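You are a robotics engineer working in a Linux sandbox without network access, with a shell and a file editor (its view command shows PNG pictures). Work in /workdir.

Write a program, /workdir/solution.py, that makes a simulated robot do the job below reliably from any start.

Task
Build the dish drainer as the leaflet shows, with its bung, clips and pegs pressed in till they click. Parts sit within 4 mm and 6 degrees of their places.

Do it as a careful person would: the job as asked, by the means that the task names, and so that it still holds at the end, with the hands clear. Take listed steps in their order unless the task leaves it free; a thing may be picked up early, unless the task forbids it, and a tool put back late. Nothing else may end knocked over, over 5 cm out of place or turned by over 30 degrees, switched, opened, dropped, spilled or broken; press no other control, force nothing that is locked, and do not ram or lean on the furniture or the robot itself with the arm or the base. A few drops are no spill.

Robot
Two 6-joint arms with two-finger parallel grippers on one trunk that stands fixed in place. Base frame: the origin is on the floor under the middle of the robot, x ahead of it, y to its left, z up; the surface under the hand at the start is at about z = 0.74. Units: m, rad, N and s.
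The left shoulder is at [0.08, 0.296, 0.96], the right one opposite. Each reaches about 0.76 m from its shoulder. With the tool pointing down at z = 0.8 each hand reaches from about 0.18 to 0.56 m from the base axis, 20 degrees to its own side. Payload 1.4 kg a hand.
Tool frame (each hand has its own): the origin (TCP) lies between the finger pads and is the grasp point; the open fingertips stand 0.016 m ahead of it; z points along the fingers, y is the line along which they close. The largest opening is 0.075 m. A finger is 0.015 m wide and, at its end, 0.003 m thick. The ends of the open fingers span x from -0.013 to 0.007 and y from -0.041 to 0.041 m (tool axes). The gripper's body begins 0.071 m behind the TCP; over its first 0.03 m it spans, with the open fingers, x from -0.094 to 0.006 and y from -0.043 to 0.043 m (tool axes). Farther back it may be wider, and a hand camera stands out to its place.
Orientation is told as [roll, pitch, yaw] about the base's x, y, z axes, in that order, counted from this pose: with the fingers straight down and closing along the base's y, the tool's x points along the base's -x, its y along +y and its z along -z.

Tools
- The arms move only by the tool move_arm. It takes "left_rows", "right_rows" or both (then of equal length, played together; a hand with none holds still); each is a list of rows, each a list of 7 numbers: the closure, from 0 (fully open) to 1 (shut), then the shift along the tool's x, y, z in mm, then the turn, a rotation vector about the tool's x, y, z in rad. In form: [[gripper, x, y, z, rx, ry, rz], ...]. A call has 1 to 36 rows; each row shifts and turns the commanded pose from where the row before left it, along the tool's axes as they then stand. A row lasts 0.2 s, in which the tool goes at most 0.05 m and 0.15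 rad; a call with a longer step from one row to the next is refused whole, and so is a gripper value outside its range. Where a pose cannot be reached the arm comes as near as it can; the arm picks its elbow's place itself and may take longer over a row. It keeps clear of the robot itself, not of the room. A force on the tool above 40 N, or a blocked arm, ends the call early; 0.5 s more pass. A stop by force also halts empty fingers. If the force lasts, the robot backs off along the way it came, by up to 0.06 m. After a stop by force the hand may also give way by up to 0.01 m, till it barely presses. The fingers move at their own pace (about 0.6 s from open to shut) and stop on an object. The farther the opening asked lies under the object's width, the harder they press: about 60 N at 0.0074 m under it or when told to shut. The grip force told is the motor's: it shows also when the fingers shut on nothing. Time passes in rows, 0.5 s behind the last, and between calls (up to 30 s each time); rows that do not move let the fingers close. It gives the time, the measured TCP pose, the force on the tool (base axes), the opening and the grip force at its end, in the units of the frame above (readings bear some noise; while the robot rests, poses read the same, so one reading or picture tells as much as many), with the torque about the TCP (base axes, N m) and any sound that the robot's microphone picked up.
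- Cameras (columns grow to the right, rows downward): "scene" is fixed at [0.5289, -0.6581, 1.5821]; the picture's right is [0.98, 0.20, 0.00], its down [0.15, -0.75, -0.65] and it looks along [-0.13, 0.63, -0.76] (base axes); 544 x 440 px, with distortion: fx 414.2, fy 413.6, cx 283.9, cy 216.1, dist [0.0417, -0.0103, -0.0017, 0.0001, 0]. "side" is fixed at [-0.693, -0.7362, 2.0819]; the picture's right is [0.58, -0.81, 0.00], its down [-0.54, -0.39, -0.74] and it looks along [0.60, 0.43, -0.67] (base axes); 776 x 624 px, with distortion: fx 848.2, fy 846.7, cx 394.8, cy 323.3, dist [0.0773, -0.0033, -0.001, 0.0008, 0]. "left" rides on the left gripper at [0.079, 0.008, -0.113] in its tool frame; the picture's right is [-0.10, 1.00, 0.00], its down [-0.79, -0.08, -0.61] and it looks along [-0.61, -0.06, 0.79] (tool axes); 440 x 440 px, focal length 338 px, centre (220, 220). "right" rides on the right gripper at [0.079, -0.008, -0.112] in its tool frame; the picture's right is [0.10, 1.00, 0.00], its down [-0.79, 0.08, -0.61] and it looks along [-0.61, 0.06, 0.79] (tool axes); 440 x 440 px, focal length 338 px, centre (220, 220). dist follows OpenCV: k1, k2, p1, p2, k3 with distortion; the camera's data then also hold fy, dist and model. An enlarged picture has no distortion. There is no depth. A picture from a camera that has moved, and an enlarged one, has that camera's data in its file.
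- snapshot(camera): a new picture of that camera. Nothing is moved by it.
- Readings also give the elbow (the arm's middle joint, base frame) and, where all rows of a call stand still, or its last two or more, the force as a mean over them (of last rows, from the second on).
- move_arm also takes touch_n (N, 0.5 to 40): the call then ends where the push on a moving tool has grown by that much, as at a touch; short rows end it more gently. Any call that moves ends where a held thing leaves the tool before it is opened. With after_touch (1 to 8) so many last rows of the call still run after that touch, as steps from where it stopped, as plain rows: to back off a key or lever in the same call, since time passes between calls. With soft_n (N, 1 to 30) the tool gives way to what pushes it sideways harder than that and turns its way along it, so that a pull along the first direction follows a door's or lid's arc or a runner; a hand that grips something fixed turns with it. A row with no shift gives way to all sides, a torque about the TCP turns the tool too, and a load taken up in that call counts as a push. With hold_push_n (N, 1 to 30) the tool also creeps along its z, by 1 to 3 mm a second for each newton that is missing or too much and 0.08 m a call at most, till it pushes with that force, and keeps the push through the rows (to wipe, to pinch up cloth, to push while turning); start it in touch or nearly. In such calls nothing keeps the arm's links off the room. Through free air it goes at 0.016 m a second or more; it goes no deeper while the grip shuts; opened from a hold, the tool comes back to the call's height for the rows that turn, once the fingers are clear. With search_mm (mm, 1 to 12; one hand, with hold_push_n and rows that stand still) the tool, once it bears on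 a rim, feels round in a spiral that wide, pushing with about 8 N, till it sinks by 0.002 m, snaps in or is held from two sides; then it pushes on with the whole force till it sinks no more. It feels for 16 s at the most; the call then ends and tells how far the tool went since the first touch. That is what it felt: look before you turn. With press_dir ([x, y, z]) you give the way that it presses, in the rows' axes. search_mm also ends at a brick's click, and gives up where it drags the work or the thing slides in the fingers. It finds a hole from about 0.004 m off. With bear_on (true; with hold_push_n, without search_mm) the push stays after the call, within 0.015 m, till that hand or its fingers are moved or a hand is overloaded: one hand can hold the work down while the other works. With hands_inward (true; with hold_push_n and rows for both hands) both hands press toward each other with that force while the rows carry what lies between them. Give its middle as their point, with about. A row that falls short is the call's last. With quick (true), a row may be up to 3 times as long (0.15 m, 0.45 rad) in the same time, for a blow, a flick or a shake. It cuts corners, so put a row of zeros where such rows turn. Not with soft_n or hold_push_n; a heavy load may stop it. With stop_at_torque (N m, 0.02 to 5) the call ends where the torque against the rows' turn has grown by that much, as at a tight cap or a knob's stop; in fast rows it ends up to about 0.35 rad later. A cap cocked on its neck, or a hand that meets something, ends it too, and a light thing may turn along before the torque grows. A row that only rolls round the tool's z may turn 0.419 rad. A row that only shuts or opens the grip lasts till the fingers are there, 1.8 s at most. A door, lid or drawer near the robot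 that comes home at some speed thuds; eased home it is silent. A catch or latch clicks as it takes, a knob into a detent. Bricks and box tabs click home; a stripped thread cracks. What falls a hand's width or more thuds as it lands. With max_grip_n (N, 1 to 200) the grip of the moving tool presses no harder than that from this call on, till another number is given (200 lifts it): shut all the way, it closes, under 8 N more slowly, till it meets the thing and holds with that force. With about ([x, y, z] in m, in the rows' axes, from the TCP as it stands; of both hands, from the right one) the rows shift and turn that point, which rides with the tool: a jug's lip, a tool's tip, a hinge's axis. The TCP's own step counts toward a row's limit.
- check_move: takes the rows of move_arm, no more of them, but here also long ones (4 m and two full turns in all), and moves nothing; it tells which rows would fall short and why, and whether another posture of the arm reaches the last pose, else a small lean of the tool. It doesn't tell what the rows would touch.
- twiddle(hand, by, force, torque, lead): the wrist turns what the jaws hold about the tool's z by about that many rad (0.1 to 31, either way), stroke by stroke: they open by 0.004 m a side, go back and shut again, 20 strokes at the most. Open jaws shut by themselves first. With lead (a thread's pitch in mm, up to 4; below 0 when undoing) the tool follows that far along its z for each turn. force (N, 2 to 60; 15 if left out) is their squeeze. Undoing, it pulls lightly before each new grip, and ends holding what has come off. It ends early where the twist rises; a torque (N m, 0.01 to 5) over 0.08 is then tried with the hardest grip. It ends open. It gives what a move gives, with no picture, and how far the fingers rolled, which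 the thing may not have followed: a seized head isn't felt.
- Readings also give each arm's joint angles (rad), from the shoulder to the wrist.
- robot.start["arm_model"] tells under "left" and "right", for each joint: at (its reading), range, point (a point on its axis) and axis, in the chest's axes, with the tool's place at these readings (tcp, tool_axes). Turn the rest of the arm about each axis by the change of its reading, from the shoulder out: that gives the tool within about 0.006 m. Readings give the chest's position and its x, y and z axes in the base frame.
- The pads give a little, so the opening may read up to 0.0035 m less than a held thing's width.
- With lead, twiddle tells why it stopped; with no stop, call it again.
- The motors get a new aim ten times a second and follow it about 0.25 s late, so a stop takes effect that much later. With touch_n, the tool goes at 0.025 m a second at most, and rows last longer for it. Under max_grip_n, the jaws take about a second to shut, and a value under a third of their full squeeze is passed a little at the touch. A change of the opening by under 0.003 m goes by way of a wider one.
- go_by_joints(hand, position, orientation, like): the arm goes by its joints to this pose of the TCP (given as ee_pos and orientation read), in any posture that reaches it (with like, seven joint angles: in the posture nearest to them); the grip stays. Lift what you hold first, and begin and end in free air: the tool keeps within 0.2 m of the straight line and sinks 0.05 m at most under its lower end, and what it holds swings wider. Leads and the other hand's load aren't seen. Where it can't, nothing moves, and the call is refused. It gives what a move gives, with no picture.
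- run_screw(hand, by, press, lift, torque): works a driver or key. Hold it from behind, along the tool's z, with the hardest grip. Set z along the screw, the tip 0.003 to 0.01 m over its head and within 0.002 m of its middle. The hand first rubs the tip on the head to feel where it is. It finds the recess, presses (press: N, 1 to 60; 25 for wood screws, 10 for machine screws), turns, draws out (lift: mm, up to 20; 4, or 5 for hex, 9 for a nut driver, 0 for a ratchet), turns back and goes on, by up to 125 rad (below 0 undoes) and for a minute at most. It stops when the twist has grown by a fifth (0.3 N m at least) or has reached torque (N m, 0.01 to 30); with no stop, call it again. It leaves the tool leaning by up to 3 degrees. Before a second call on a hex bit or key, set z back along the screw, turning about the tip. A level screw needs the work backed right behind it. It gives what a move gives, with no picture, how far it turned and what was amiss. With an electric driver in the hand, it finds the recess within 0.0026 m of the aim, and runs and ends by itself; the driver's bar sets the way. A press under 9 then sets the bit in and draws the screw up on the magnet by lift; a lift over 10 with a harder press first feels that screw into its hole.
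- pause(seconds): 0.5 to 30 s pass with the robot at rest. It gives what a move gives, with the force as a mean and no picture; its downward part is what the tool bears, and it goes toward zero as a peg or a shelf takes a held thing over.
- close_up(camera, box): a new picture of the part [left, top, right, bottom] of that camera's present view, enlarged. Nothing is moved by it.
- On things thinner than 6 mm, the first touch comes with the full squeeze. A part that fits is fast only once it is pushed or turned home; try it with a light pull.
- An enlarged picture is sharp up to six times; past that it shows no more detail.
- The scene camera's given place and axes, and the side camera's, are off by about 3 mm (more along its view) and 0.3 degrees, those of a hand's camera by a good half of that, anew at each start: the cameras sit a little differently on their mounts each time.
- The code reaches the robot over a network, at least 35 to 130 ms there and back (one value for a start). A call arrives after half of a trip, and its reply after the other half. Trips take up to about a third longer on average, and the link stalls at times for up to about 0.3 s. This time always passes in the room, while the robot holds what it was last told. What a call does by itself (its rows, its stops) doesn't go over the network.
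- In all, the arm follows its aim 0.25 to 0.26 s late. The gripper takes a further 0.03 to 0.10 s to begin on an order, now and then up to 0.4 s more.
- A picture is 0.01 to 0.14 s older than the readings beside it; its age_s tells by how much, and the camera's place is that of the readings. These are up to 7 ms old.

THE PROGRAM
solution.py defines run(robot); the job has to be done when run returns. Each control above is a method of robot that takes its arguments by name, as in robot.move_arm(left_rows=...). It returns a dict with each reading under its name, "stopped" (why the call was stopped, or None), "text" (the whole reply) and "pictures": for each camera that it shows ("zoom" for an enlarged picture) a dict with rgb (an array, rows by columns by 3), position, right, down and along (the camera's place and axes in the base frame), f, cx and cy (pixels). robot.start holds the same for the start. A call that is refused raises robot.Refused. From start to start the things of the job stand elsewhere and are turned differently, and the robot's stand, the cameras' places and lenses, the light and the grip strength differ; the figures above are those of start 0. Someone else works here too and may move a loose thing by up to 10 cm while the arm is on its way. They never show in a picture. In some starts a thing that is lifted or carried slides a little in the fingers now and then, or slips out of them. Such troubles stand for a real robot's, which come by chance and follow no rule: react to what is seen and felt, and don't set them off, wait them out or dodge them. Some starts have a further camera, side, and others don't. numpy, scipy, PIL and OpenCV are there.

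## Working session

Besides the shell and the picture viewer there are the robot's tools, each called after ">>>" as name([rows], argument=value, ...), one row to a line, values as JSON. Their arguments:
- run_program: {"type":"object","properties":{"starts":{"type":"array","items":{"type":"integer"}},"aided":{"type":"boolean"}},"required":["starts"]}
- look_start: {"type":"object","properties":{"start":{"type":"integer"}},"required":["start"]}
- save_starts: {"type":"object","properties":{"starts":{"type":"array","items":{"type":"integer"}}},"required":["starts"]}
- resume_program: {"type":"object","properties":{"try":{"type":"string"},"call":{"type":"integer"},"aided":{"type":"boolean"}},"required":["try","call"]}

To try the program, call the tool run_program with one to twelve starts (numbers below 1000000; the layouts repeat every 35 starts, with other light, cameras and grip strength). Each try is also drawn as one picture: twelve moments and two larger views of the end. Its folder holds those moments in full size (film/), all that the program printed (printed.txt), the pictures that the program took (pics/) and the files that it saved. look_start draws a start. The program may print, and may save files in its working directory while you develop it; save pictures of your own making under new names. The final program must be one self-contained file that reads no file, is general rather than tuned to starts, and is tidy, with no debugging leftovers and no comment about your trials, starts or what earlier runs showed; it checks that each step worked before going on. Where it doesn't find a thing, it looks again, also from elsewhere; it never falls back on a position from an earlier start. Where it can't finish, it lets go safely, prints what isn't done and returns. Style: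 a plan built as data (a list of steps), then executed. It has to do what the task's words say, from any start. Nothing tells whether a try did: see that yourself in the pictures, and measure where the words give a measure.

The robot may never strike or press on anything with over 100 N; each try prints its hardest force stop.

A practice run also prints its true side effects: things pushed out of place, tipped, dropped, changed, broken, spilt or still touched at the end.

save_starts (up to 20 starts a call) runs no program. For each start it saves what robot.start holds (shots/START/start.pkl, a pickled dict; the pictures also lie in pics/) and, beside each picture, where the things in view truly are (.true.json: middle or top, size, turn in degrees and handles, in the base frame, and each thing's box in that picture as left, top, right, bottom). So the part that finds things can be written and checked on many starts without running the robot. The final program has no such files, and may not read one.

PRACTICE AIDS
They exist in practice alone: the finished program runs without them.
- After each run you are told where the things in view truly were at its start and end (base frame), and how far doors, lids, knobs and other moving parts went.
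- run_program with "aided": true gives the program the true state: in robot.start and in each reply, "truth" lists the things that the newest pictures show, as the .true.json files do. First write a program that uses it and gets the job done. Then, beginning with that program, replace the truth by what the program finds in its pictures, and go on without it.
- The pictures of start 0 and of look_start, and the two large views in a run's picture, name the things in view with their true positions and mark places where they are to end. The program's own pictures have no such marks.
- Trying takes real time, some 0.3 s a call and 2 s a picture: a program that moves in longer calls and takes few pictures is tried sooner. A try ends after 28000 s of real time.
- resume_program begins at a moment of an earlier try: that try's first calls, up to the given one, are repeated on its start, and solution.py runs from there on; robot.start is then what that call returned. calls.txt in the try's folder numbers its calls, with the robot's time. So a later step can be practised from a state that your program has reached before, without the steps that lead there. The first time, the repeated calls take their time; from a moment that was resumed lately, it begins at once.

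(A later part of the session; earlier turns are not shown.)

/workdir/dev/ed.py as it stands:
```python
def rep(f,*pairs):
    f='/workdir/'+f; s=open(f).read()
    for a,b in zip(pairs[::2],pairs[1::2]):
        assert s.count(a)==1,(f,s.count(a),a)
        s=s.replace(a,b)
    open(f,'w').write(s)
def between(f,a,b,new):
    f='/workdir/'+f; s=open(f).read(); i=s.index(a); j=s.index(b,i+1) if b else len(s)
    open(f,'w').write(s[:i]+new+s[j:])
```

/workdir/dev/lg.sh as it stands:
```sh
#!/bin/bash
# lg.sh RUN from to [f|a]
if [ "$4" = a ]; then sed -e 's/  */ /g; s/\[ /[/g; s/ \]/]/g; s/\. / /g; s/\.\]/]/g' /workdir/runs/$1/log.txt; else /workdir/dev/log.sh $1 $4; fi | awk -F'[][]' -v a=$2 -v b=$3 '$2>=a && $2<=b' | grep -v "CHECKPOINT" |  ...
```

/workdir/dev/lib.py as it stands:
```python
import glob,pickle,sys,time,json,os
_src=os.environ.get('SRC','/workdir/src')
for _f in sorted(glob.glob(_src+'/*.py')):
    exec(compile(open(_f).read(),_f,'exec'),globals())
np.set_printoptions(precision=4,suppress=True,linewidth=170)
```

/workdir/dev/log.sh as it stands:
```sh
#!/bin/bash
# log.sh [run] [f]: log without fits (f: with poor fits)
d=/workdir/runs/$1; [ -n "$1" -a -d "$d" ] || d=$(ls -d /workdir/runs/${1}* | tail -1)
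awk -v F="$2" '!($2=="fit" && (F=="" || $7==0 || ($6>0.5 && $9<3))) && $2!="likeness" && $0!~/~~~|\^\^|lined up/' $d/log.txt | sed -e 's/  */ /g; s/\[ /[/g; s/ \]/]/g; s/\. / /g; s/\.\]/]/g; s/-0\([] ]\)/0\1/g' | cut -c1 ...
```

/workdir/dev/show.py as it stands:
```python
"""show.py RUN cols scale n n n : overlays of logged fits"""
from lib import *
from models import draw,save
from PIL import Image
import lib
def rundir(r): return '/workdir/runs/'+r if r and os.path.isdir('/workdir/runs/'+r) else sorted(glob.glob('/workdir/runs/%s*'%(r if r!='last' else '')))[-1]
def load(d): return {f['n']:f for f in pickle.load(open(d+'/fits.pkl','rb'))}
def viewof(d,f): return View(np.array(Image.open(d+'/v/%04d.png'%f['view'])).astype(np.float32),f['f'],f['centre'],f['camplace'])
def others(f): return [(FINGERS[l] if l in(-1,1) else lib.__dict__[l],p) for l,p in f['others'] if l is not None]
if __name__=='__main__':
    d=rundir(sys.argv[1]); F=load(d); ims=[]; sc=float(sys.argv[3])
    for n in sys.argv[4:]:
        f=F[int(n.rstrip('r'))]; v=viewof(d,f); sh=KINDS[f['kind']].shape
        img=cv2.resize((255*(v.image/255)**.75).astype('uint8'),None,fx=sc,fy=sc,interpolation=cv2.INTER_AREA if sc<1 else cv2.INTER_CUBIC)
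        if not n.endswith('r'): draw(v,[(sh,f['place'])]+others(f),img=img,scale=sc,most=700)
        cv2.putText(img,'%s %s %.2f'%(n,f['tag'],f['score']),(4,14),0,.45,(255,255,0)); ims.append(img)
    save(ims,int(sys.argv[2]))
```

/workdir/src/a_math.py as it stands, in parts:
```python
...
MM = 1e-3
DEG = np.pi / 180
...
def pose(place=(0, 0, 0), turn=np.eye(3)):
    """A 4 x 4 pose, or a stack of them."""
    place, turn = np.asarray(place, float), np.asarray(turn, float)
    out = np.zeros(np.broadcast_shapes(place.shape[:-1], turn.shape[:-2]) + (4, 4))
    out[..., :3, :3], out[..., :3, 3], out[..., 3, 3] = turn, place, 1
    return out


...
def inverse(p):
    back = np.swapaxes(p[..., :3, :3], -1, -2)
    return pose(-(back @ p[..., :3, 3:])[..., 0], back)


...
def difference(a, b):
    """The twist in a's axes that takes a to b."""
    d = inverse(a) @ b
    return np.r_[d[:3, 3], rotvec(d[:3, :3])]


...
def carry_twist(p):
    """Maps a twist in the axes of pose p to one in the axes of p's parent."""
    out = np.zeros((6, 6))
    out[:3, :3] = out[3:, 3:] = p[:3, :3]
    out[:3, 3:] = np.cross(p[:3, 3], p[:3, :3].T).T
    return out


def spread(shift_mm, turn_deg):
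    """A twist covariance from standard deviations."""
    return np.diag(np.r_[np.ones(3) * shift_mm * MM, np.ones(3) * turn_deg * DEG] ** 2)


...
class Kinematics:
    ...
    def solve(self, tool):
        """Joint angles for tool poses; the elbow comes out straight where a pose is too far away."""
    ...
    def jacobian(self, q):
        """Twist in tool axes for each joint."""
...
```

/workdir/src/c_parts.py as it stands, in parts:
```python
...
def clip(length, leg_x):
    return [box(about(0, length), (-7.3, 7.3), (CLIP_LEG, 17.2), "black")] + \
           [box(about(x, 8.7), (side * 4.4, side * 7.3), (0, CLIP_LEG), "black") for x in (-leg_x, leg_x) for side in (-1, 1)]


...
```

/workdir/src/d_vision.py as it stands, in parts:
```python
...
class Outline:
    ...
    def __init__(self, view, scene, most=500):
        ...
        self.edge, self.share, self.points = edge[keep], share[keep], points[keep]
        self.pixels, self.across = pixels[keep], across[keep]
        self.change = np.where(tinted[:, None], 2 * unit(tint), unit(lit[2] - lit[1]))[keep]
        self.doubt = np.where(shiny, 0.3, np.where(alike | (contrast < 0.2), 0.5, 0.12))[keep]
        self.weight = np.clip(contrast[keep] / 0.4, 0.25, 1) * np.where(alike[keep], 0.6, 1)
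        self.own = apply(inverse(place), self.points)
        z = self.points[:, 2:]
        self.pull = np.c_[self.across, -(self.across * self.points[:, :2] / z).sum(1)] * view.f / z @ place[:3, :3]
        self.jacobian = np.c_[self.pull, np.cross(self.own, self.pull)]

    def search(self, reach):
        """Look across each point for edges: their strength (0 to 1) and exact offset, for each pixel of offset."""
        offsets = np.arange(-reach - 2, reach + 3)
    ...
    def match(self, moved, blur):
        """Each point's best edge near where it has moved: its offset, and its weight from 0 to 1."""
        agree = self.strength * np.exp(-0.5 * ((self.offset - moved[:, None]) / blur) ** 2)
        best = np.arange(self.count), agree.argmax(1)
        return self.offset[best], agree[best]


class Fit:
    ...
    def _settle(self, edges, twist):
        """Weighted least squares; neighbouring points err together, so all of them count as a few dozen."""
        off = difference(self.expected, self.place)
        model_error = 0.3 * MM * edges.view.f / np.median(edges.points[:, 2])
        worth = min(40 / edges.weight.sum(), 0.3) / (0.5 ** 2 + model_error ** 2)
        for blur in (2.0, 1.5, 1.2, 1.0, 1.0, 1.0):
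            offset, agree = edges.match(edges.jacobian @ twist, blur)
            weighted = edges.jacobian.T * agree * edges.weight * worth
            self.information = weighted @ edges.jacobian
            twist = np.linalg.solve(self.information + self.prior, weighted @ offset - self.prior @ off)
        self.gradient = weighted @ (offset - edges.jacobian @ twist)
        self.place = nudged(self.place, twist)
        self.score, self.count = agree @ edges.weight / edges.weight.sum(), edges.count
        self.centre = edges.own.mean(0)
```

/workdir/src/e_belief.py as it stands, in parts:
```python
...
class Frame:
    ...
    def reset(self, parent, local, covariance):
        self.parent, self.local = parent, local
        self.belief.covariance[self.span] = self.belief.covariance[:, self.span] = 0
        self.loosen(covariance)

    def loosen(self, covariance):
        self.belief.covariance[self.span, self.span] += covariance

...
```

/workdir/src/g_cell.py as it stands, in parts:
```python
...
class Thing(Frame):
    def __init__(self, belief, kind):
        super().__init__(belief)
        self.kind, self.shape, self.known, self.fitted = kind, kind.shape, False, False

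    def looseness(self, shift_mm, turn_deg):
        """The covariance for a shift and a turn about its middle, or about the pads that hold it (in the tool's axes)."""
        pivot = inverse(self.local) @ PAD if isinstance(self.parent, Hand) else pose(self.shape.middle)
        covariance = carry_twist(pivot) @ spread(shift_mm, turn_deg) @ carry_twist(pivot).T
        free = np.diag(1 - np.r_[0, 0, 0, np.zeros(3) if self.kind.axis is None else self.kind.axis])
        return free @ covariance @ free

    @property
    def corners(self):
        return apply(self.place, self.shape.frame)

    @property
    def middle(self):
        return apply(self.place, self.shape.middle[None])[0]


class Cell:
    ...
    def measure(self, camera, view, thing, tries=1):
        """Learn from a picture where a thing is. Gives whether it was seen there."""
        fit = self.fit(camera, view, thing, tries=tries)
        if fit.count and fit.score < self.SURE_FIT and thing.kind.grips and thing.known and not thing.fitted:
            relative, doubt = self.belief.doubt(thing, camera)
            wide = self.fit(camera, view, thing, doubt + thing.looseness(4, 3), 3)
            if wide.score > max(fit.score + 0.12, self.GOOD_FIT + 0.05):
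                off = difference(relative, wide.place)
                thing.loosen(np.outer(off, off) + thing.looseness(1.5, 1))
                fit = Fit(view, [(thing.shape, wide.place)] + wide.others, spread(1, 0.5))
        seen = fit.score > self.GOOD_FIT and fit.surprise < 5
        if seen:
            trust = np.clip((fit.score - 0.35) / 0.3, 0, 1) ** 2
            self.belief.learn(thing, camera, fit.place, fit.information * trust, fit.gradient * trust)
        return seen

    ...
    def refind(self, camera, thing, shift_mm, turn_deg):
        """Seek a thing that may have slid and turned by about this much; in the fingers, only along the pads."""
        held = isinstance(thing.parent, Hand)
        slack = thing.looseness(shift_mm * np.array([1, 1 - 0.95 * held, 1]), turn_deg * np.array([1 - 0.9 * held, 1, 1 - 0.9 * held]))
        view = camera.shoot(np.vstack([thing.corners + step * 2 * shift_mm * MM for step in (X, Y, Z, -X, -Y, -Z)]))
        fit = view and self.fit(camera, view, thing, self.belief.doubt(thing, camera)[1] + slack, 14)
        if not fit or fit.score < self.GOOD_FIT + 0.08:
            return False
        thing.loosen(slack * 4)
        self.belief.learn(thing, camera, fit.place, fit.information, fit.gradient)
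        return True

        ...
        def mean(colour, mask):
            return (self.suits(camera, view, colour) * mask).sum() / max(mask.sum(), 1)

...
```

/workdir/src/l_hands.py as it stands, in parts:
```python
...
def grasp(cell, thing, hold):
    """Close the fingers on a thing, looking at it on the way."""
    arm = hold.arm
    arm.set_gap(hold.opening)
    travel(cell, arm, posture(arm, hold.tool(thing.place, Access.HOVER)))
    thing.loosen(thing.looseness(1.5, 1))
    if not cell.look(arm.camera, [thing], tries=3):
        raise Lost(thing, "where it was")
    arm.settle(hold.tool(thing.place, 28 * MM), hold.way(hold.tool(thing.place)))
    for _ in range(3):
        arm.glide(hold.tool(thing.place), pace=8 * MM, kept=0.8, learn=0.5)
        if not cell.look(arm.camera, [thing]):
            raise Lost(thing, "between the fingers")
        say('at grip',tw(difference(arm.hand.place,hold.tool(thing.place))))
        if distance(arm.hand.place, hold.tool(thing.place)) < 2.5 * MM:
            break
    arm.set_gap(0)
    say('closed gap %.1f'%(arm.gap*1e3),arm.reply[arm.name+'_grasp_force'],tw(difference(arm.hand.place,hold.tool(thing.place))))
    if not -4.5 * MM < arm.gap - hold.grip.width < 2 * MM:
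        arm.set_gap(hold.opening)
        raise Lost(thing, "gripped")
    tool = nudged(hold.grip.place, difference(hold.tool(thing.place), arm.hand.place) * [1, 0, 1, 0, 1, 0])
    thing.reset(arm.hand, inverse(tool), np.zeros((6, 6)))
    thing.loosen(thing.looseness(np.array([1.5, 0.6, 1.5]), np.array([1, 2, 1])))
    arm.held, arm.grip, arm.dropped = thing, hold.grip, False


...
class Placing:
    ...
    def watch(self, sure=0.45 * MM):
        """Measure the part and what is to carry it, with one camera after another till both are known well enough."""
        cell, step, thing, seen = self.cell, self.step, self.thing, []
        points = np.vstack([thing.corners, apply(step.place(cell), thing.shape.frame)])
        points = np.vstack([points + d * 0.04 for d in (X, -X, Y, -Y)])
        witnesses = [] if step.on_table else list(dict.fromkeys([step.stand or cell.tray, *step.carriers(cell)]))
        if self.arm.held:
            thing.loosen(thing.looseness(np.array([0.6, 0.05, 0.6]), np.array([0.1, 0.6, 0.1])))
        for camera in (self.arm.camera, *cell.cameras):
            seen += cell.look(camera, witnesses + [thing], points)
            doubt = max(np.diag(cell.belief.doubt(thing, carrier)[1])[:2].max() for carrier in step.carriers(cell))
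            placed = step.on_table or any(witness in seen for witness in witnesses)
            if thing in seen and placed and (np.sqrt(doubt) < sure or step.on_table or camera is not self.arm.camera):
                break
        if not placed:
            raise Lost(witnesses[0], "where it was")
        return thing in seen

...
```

```bash
cd /workdir && dev/lg.sh 023_start2 360 401 a | grep -v "tray0\|side[01]" | cut -c1-100;  python dev/show.py 023_start2 4 0.7 378 386 387 391 400 414 418 423 >/dev/null
```

```text
[360] drawn [-1.2 5.1 7] [12.8 0.3 0.2]
[361] righted [-0.1 4.6 3.8] [0.9 0 0.4]
[363] fit 362 left long_clip1 0.73 173 sur 0.2 [-0 0 -0.1] [0 0 -0]
[363] upright [-0.5 0.2 3.1] [0.7 0.3 0.2]
[363] [-0.5 0.7 3.1] [-0.1 0.3 0.2]
[364] >> ['heard: snap']
[364] down [-1.4 -1.3 -0.5] [0.7 0.3 -0]
[368] fit 365 left long_clip1 0.90 280 sur 1.6 [0.4 -0.1 0.3] [-0 0.2 0.5]
[369] fit 368 scene long_clip1 0.47 500 sur 3.5 [-0.3 0.4 0.8] [0 0 -0.1]
[369] left [-0 0.2 0.9] [0 0.2 0.4]
[369] ===== rod5 left cost 1.4 [0 0 1] lean 0 
[372] fit 369 left rod5 0.45 500 sur 0.6 [1.2 -0.1 0] [-0.1 -0.1 0.1]
[372] fit 370 left rod5 0.45 500 sur 0.3 [1.2 0.4 0] [-0.4 -0 0.1]
[375] fit 371 left rod5 0.54 500 sur 0.8 [0.7 -0.2 0.9] [0.1 -0.1 -0.1]
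[375] fit 372 left rod5 0.55 500 sur 0.6 [0.6 -0.1 1.9] [1 -0 -0.1]
[375] at grip [-1.1 -0 0.4] [0.1 0.1 0.1]
[376] closed gap 8.5 51.7 [-1.3 -0.4 0.3] [0.3 -0.1 0]
[378] fit 373 left rod5 0.67 323 sur 0.3 [-0.1 0 0.4] [0.3 -0 -0]
[378] in hand [1.3 0.1 -0] [0 -0.3 -0] gap 8.5
[381] fit 377 left rod5 0.56 264 sur 0.8 [-0 0 0.7] [0.4 0 -0.2]
[381] fit 378 left rod5 0.57 265 sur 2.5 [0 -0.6 1.4] [0.5 -0 -0.2]
[382] fit 382 scene rod5 0.74 366 sur 1.4 [0.1 1.8 -0.6] [-0.8 0.1 0]
[384] fit 386 left rod5 0.57 303 sur 0.7 [0.1 -0.1 0.6] [0.2 0 0]
[384] fit 387 left rod5 0.61 328 sur 3.1 [0.3 0.1 10.5] [5.4 0 0.1]
[385] fit 391 scene rod5 0.74 383 sur 1.0 [0 0.3 0.8] [-0.1 -0 -0]
[385] line up [2.8 -0.2 20.6] [-0.2 -0 -0.6]
[387] fit 395 left rod5 0.54 268 sur 0.5 [0 -0 0.4] [0.1 0 0]
[387] fit 396 left rod5 0.56 246 sur 4.0 [0.4 -7.3 15.5] [-2.8 0.1 0.2]
[388] fit 400 scene rod5 0.69 373 sur 4.2 [0.4 2.8 -1.5] [0 0.1 0.1]
[388] line up [1.8 2.5 18.5] [0.2 0.2 0.2]
[390] fit 404 left rod5 0.55 314 sur 0.7 [0 0 0.6] [0.2 0 -0]
[390] fit 405 left rod5 0.53 339 sur 3.3 [0.3 0.1 11.8] [5.3 0 -0.1]
[391] fit 409 scene rod5 0.71 385 sur 2.2 [0.2 1.6 -0.6] [0 0 0]
[391] line up [1.5 1.5 18.5] [-0.1 0.1 0]
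[393] fit 413 left rod5 0.55 318 sur 0.6 [0 0 0.5] [0.1 0 -0]
[393] fit 414 left rod5 0.60 338 sur 2.2 [0.2 0.1 7.9] [3.5 0 -0.1]
[394] fit 418 scene rod5 0.73 392 sur 0.8 [0.2 0.5 -0.1] [-0.1 -0 0.1]
[394] line up [0.1 0.6 19.4] [-0.1 0.1 -0.1]
[396] down [-0.3 3.3 0.9] [1.4 -0.2 0]
[400] fit 422 left rod5 0.57 500 sur 1.4 [2.2 -0.4 1.3] [1 0 -0.9]
[400] fit 423 left rod5 0.59 500 sur 3.5 [2.2 -4.8 3] [3.8 0.3 -0.9]
[401] fit 427 scene rod5 0.67 470 sur 2.3 [-0.1 -0 3.5] [1.8 0 -0.1]
[401] left [0.4 -1.1 4.3] [2.5 -0 0]
[401] TROUBLE the rod is not in its seat
```

View /workdir/pics/m.png

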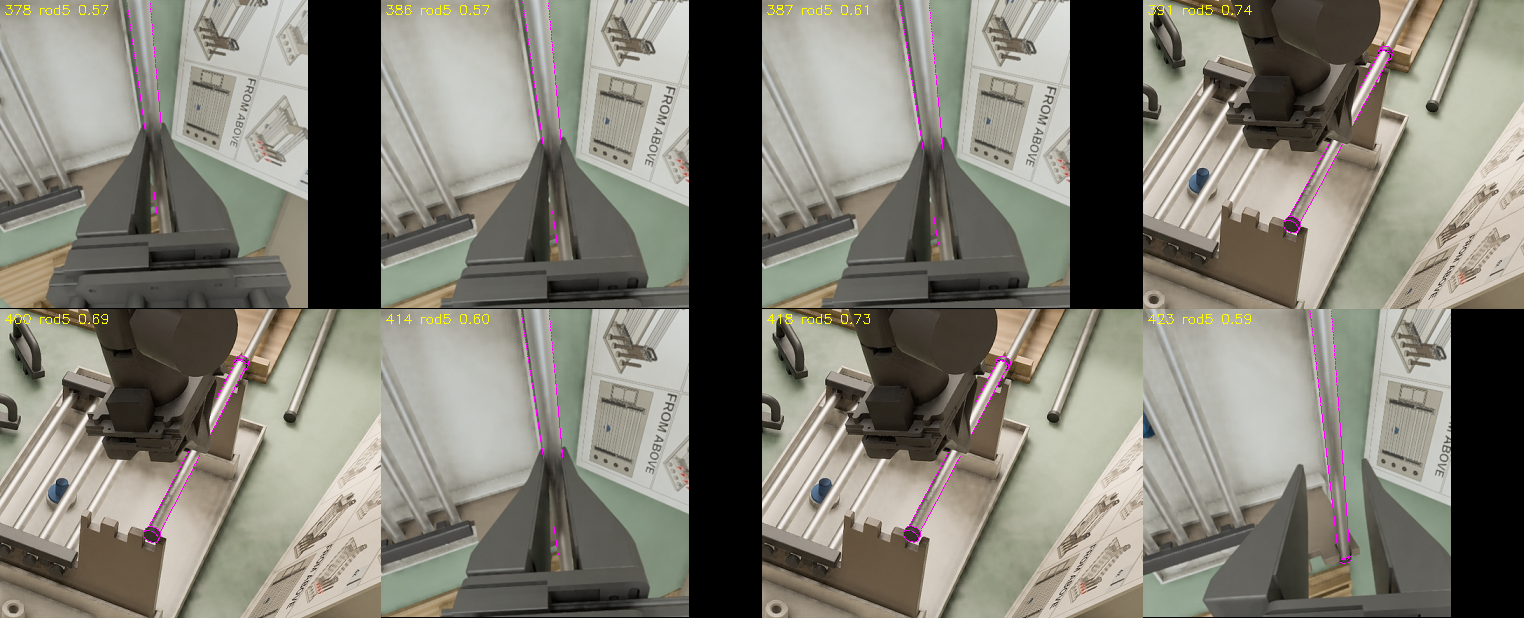

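```bash
cd /workdir && python - <<'E'
import sys; sys.path.insert(0,'dev')
from ed import *
rep('src/d_vision.py','''        self.jacobian = np.c_[self.pull, np.cross(self.own, self.pull)]
''','''        self.jacobian = np.c_[self.pull, np.cross(self.own, self.pull)]
        outward = (index[1] == 0) * 1.0 - (index[2] == 0)
        self.swell = (outward * np.where(shiny, 0.5 * MM, 0.2 * MM))[keep] * view.f / z[:, 0]
''','''        """Weighted least squares; neighbouring points err together, so all of them count as a few dozen."""''',
'''        """Weighted least squares. Neighbouring points err together, and the whole silhouette may seem to swell or shrink."""''',
'''        for blur in (2.0, 1.5, 1.2, 1.0, 1.0, 1.0):
            offset, agree = edges.match(edges.jacobian @ twist, blur)
            weighted = edges.jacobian.T * agree * edges.weight * worth
            self.information = weighted @ edges.jacobian
            twist = np.linalg.solve(self.information + self.prior, weighted @ offset - self.prior @ off)
''','''        swell = 0.0
        for blur in (2.0, 1.5, 1.2, 1.0, 1.0, 1.0):
            offset, agree = edges.match(edges.jacobian @ twist + swell * edges.swell, blur)
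            weights = agree * edges.weight * worth
            absorbed = weights * edges.swell / (weights @ edges.swell ** 2 + 1)
            weighted = (edges.jacobian.T - np.outer(absorbed @ edges.jacobian, edges.swell)) * weights
            self.information = weighted @ edges.jacobian
            twist = np.linalg.solve(self.information + self.prior, weighted @ offset - self.prior @ off)
            swell = np.clip(absorbed @ (offset - edges.jacobian @ twist), -1.5, 1.5)
''','''        self.centre = edges.own.mean(0)\n''','')
between('src/g_cell.py','    def looseness','    @property','''    def looseness(self, shift_mm, turn_deg):
        """The covariance for a shift and a turn about its middle, or along the pads that hold it."""
        pivot, covariance = pose(self.shape.middle), spread(shift_mm, turn_deg)
        if isinstance(self.parent, Hand):
            pivot, covariance = inverse(self.local) @ PAD, covariance * [1, 0.002, 1, 0.002, 1, 0.002]
        free = np.diag(1 - np.r_[0, 0, 0, np.zeros(3) if self.kind.axis is None else self.kind.axis]) @ carry_twist(pivot)
        return free @ covariance @ free.T

''')
between('src/g_cell.py','        if fit.count and fit.score < self.SURE_FIT and thing','        seen = fit.score','''        if fit.count and fit.score < self.GOOD_FIT + 0.1 and thing.kind.grips and thing.known and not thing.fitted:
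            relative, doubt = self.belief.doubt(thing, camera)
            slack = doubt + thing.looseness(4, 4)
            wide = self.fit(camera, view, thing, slack, 3)
            if wide.score > max(fit.score + 0.14, self.GOOD_FIT + 0.08):
                off = np.linalg.solve(slack @ wide.information + np.eye(6), slack @ wide.information @ difference(relative, wide.place))
                thing.loosen(thing.looseness(1.5 + np.linalg.norm(off[:3]) / MM / 2, 1 + np.linalg.norm(off[3:]) / DEG / 2))
                fit = wide
''')
rep('src/g_cell.py','''        held = isinstance(thing.parent, Hand)
        slack = thing.looseness(shift_mm * np.array([1, 1 - 0.95 * held, 1]), turn_deg * np.array([1 - 0.9 * held, 1, 1 - 0.9 * held]))
''','''        slack = thing.looseness(shift_mm, turn_deg)
''','"""Seek a thing that may have slid and turned by about this much; in the fingers, only along the pads."""','"""Seek a thing that may have slid and turned by about this much."""')
rep('src/l_hands.py','''    thing.reset(arm.hand, inverse(tool), np.zeros((6, 6)))
    thing.loosen(thing.looseness(np.array([1.5, 0.6, 1.5]), np.array([1, 2, 1])))
''','''    thing.reset(arm.hand, inverse(tool), np.zeros((6, 6)))
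    thing.loosen(thing.looseness(np.array([1.5, 5, 1.5]), np.array([6, 1.5, 6])))
''','thing.loosen(thing.looseness(np.array([0.6, 0.05, 0.6]), np.array([0.1, 0.6, 0.1])))','thing.loosen(thing.looseness(0.5, 0.6))')
E
cat dev/t_why.py; cat dev/t_plan.py; ls runs/023_start{3,5,7,9,8}/ck* | awk -F/ '{a[$2]=$3} END{for(k in a)print k,a[k]}'; sed -n 100,160p src/a_math.py
```

```text
from devrun import *
STATE['log']=sys.stdout
run=sys.argv[1]; upto=int(sys.argv[2]); ai=int(sys.argv[3])
d=sorted(glob.glob('/workdir/runs/%s*'%run))[-1]; ck=sorted(glob.glob(d+'/ck*'))[0]
cell=restore(run,int(ck[-8:-4])); P_=leaflet()
for step in P_[:upto]:
    t=[t for t in cell.stock[step.part] if not t.fitted][0]
    t.reset(cell.table,inverse(cell.table.place)@step.place(cell),spread(1,1)); t.fitted=t.known=True; step.thing=t
step=P_[upto]; kind=KINDS[step.part]; arm=cell.arms[ai]; sp=Space(cell,arm,[cell.other(arm)]); A=Access(sp,kind,step.place(cell))
print(step.part,step.place(cell)[:3,3])
for g,grip in enumerate(kind.grips):
    for t in np.argsort(A.costs[g])[:int(sys.argv[4])]:
        if np.isfinite(A.costs[g,t]):
            tool=A.tools[g,t]; q,room=arm.hand.joints_for(tool[None]); body=arm.body(q,grip.width+.011)
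            print((grip.place@PAD)[:3,3]*1e3,'z',tool[:3,2].round(2),'cost %.1f room %.2f'%(A.costs[g,t],room[0]),[round(sp.gaps(s,p,.02)[0]*1e3) for s,p in body])
from devrun import *
STATE['log']=sys.stdout
for run in sys.argv[1:]:
    d=sorted(glob.glob('/workdir/runs/%s*'%run))[-1]; ck=sorted(glob.glob(d+'/ck*'))[0]
    cell=restore(run,int(ck[-8:-4])); print(run,cell.tray.place[:3,3]); PL=leaflet()
    for i,step in enumerate(PL):
        while not step.thing:
            t0=time.time(); m=Planner(cell,step,PL[i+1:]).move()
            def hs(h,p): return '%s %s lean %.0f open %.0f'%(h.arm.name[0],((h.grip.place@PAD)[:3,3]*1e3).round(),np.arccos(-h.tool(p)[2,2])/DEG,h.opening*1e3)
            if not m: print('  ',step.part,'NONE'); t=[t for t in cell.stock[step.part] if not t.fitted][0]; goal=step; t.known=True
            else:
                t,goal=m.thing,m.goal
                if m.cost>3 or time.time()-t0>3: print('  ',tag(t),'%.1f'%m.cost,hs(m.take,t.place),'' if goal is step else 'via %s'%goal.place(cell)[:3,3],*([m.meeting[0][:3,3]]+[hs(h,m.meeting[0]) for h in m.meeting[1:]] if m.meeting else []),'%.1fs'%(time.time()-t0))
            t.reset(cell.table,inverse(cell.table.place)@goal.place(cell),spread(1,1))
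            if goal is step: t.fitted=True; step.thing=t
023_start5 ck0616.pkl
023_start7 ck0629.pkl
023_start8 ck0078.pkl
023_start9 ck0783.pkl
023_start3 ck0069.pkl

# ---------------------------------------------------------------- arm kinematics

class Kinematics:
    """Six joints: a swivel, three parallel pitch joints, a wrist swing and a roll."""

    JOINTS = [0, 1, 3, 4, 5, 6]

    def __init__(self, model, chest):
        self.zero = np.array(model["at"])[self.JOINTS]
        self.limits = np.array(model["range"])[self.JOINTS]
        self.points = apply(chest, np.array(model["point"])[self.JOINTS])
        self.axes = unit(np.array(model["axis"])[self.JOINTS] @ chest[:3, :3].T)
        self.tool = chest @ pose(model["tcp"], rot(rotvec(np.array(model["tool_axes"]).T)))
        self.base = self.points[0]
        self.signs = np.sign([self.axes[0] @ Z, self.axes[4] @ np.cross(self.tool[:3, 2], self.axes[1]),
                              self.axes[5] @ self.tool[:3, 2]])
        self.wrist = self.points[5] + self.axes[5] * ((self.points[4] - self.points[5]) @ self.axes[5])
        self.wrist_in_tool = apply(inverse(self.tool), self.wrist[None])[0]
        radial = np.cross(self.axes[1], Z)
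        self.flat = [(p - self.base) @ (radial + 1j * Z) for p in (*self.points[1:4], self.wrist)]
        self.angles0 = self._angles(self.tool)[0]

    def _angles(self, tool):
        """Swivel, summed pitch, swing and roll of tool poses, and the wrist in the arm's plane."""
        wrist = tool[..., :3, :3] @ self.wrist_in_tool + tool[..., :3, 3] - self.base
        radial = unit(wrist * [1, 1, 0])
        across = np.cross(Z, radial)
        along, tool_x, tool_y = tool[..., :3, 2], tool[..., :3, 0], tool[..., :3, 1]
        swing_axis = unit(np.cross(along, across))

        def dot(a, b):
            return (a * b).sum(-1)

        angles = np.stack([np.arctan2(radial[..., 1], radial[..., 0]),
                           np.arctan2(-swing_axis[..., 2], dot(swing_axis, radial)),
                           np.arcsin(np.clip(dot(along, across), -1, 1)),
                           np.arctan2(dot(swing_axis, tool_y), -dot(swing_axis, tool_x))], -1)
        return angles, dot(wrist, radial) + 1j * wrist[..., 2]

    def solve(self, tool):
        """Joint angles for tool poses; the elbow comes out straight where a pose is too far away."""
        angles, wrist = self._angles(tool)
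        swivel, pitch, swing, roll = np.moveaxis(angles - self.angles0, -1, 0)
        shoulder, elbow, knuckle, wrist0 = self.flat
        reach = wrist - (wrist0 - knuckle) * np.exp(-1j * pitch) - shoulder
        upper, fore = elbow - shoulder, knuckle - elbow
        cosine = (abs(reach) ** 2 - abs(upper) ** 2 - abs(fore) ** 2) / (2 * abs(upper) * abs(fore))
        second = np.arccos(np.clip(cosine, -1, 1)) + np.angle(fore / upper)
        first = -np.angle(reach / (upper + fore * np.exp(-1j * second)))
        return self.zero + np.stack([self.signs[0] * swivel, first, second, pitch - first - second,
                                     self.signs[1] * swing, self.signs[2] * roll], -1)

    def room(self, q):
        """How far (rad) postures stay from the joints' limits and from a stretched elbow."""
        shoulder, elbow, knuckle, _ = self.flat
        bend = q[..., 2] - self.zero[2] - np.angle((knuckle - elbow) / (elbow - shoulder))
        return np.minimum(np.minimum(q - self.limits[:, 0], self.limits[:, 1] - q).min(-1), bend - 0.3)

    def links(self, q):
        """How each link has moved from the model's own posture."""
```

```bash
cd /workdir; ls; wc -l src/*.py dev/*.py dev/*.sh; cat solution.py
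```

```text
dev
pics
runs
shots
solution.py
src
start0
   199 src/a_math.py
    98 src/b_geom.py
    94 src/c_parts.py
    80 src/c_qkinds.py
   236 src/d_vision.py
    79 src/d_wfind.py
   151 src/e_belief.py
   194 src/f_arm.py
   201 src/g_cell.py
    91 src/h_space.py
   141 src/i_survey.py
    79 src/j_grasp.py
    51 src/k_plan.py
    99 src/k_rmoves.py
   224 src/l_hands.py
   100 src/m_job.py
   107 dev/base.py
    11 dev/cmp.py
    74 dev/darm.py
    99 dev/devrun.py
     9 dev/ed.py
     5 dev/lib.py
   133 dev/models.py
    14 dev/mont.py
    11 dev/refit.py
    17 dev/show.py
    25 dev/t_b1.py
    30 dev/t_cal.py
    26 dev/t_find.py
     9 dev/t_map.py
    15 dev/t_plan.py
    15 dev/t_rod.py
    15 dev/t_why.py
    12 dev/tr.py
     3 dev/lg.sh
     4 dev/log.sh
     4 dev/sum.sh
  2755 total
import sys; sys.path.insert(0,'/workdir/dev')
from devrun import *
@wrap
def run(cell): job(cell)
```

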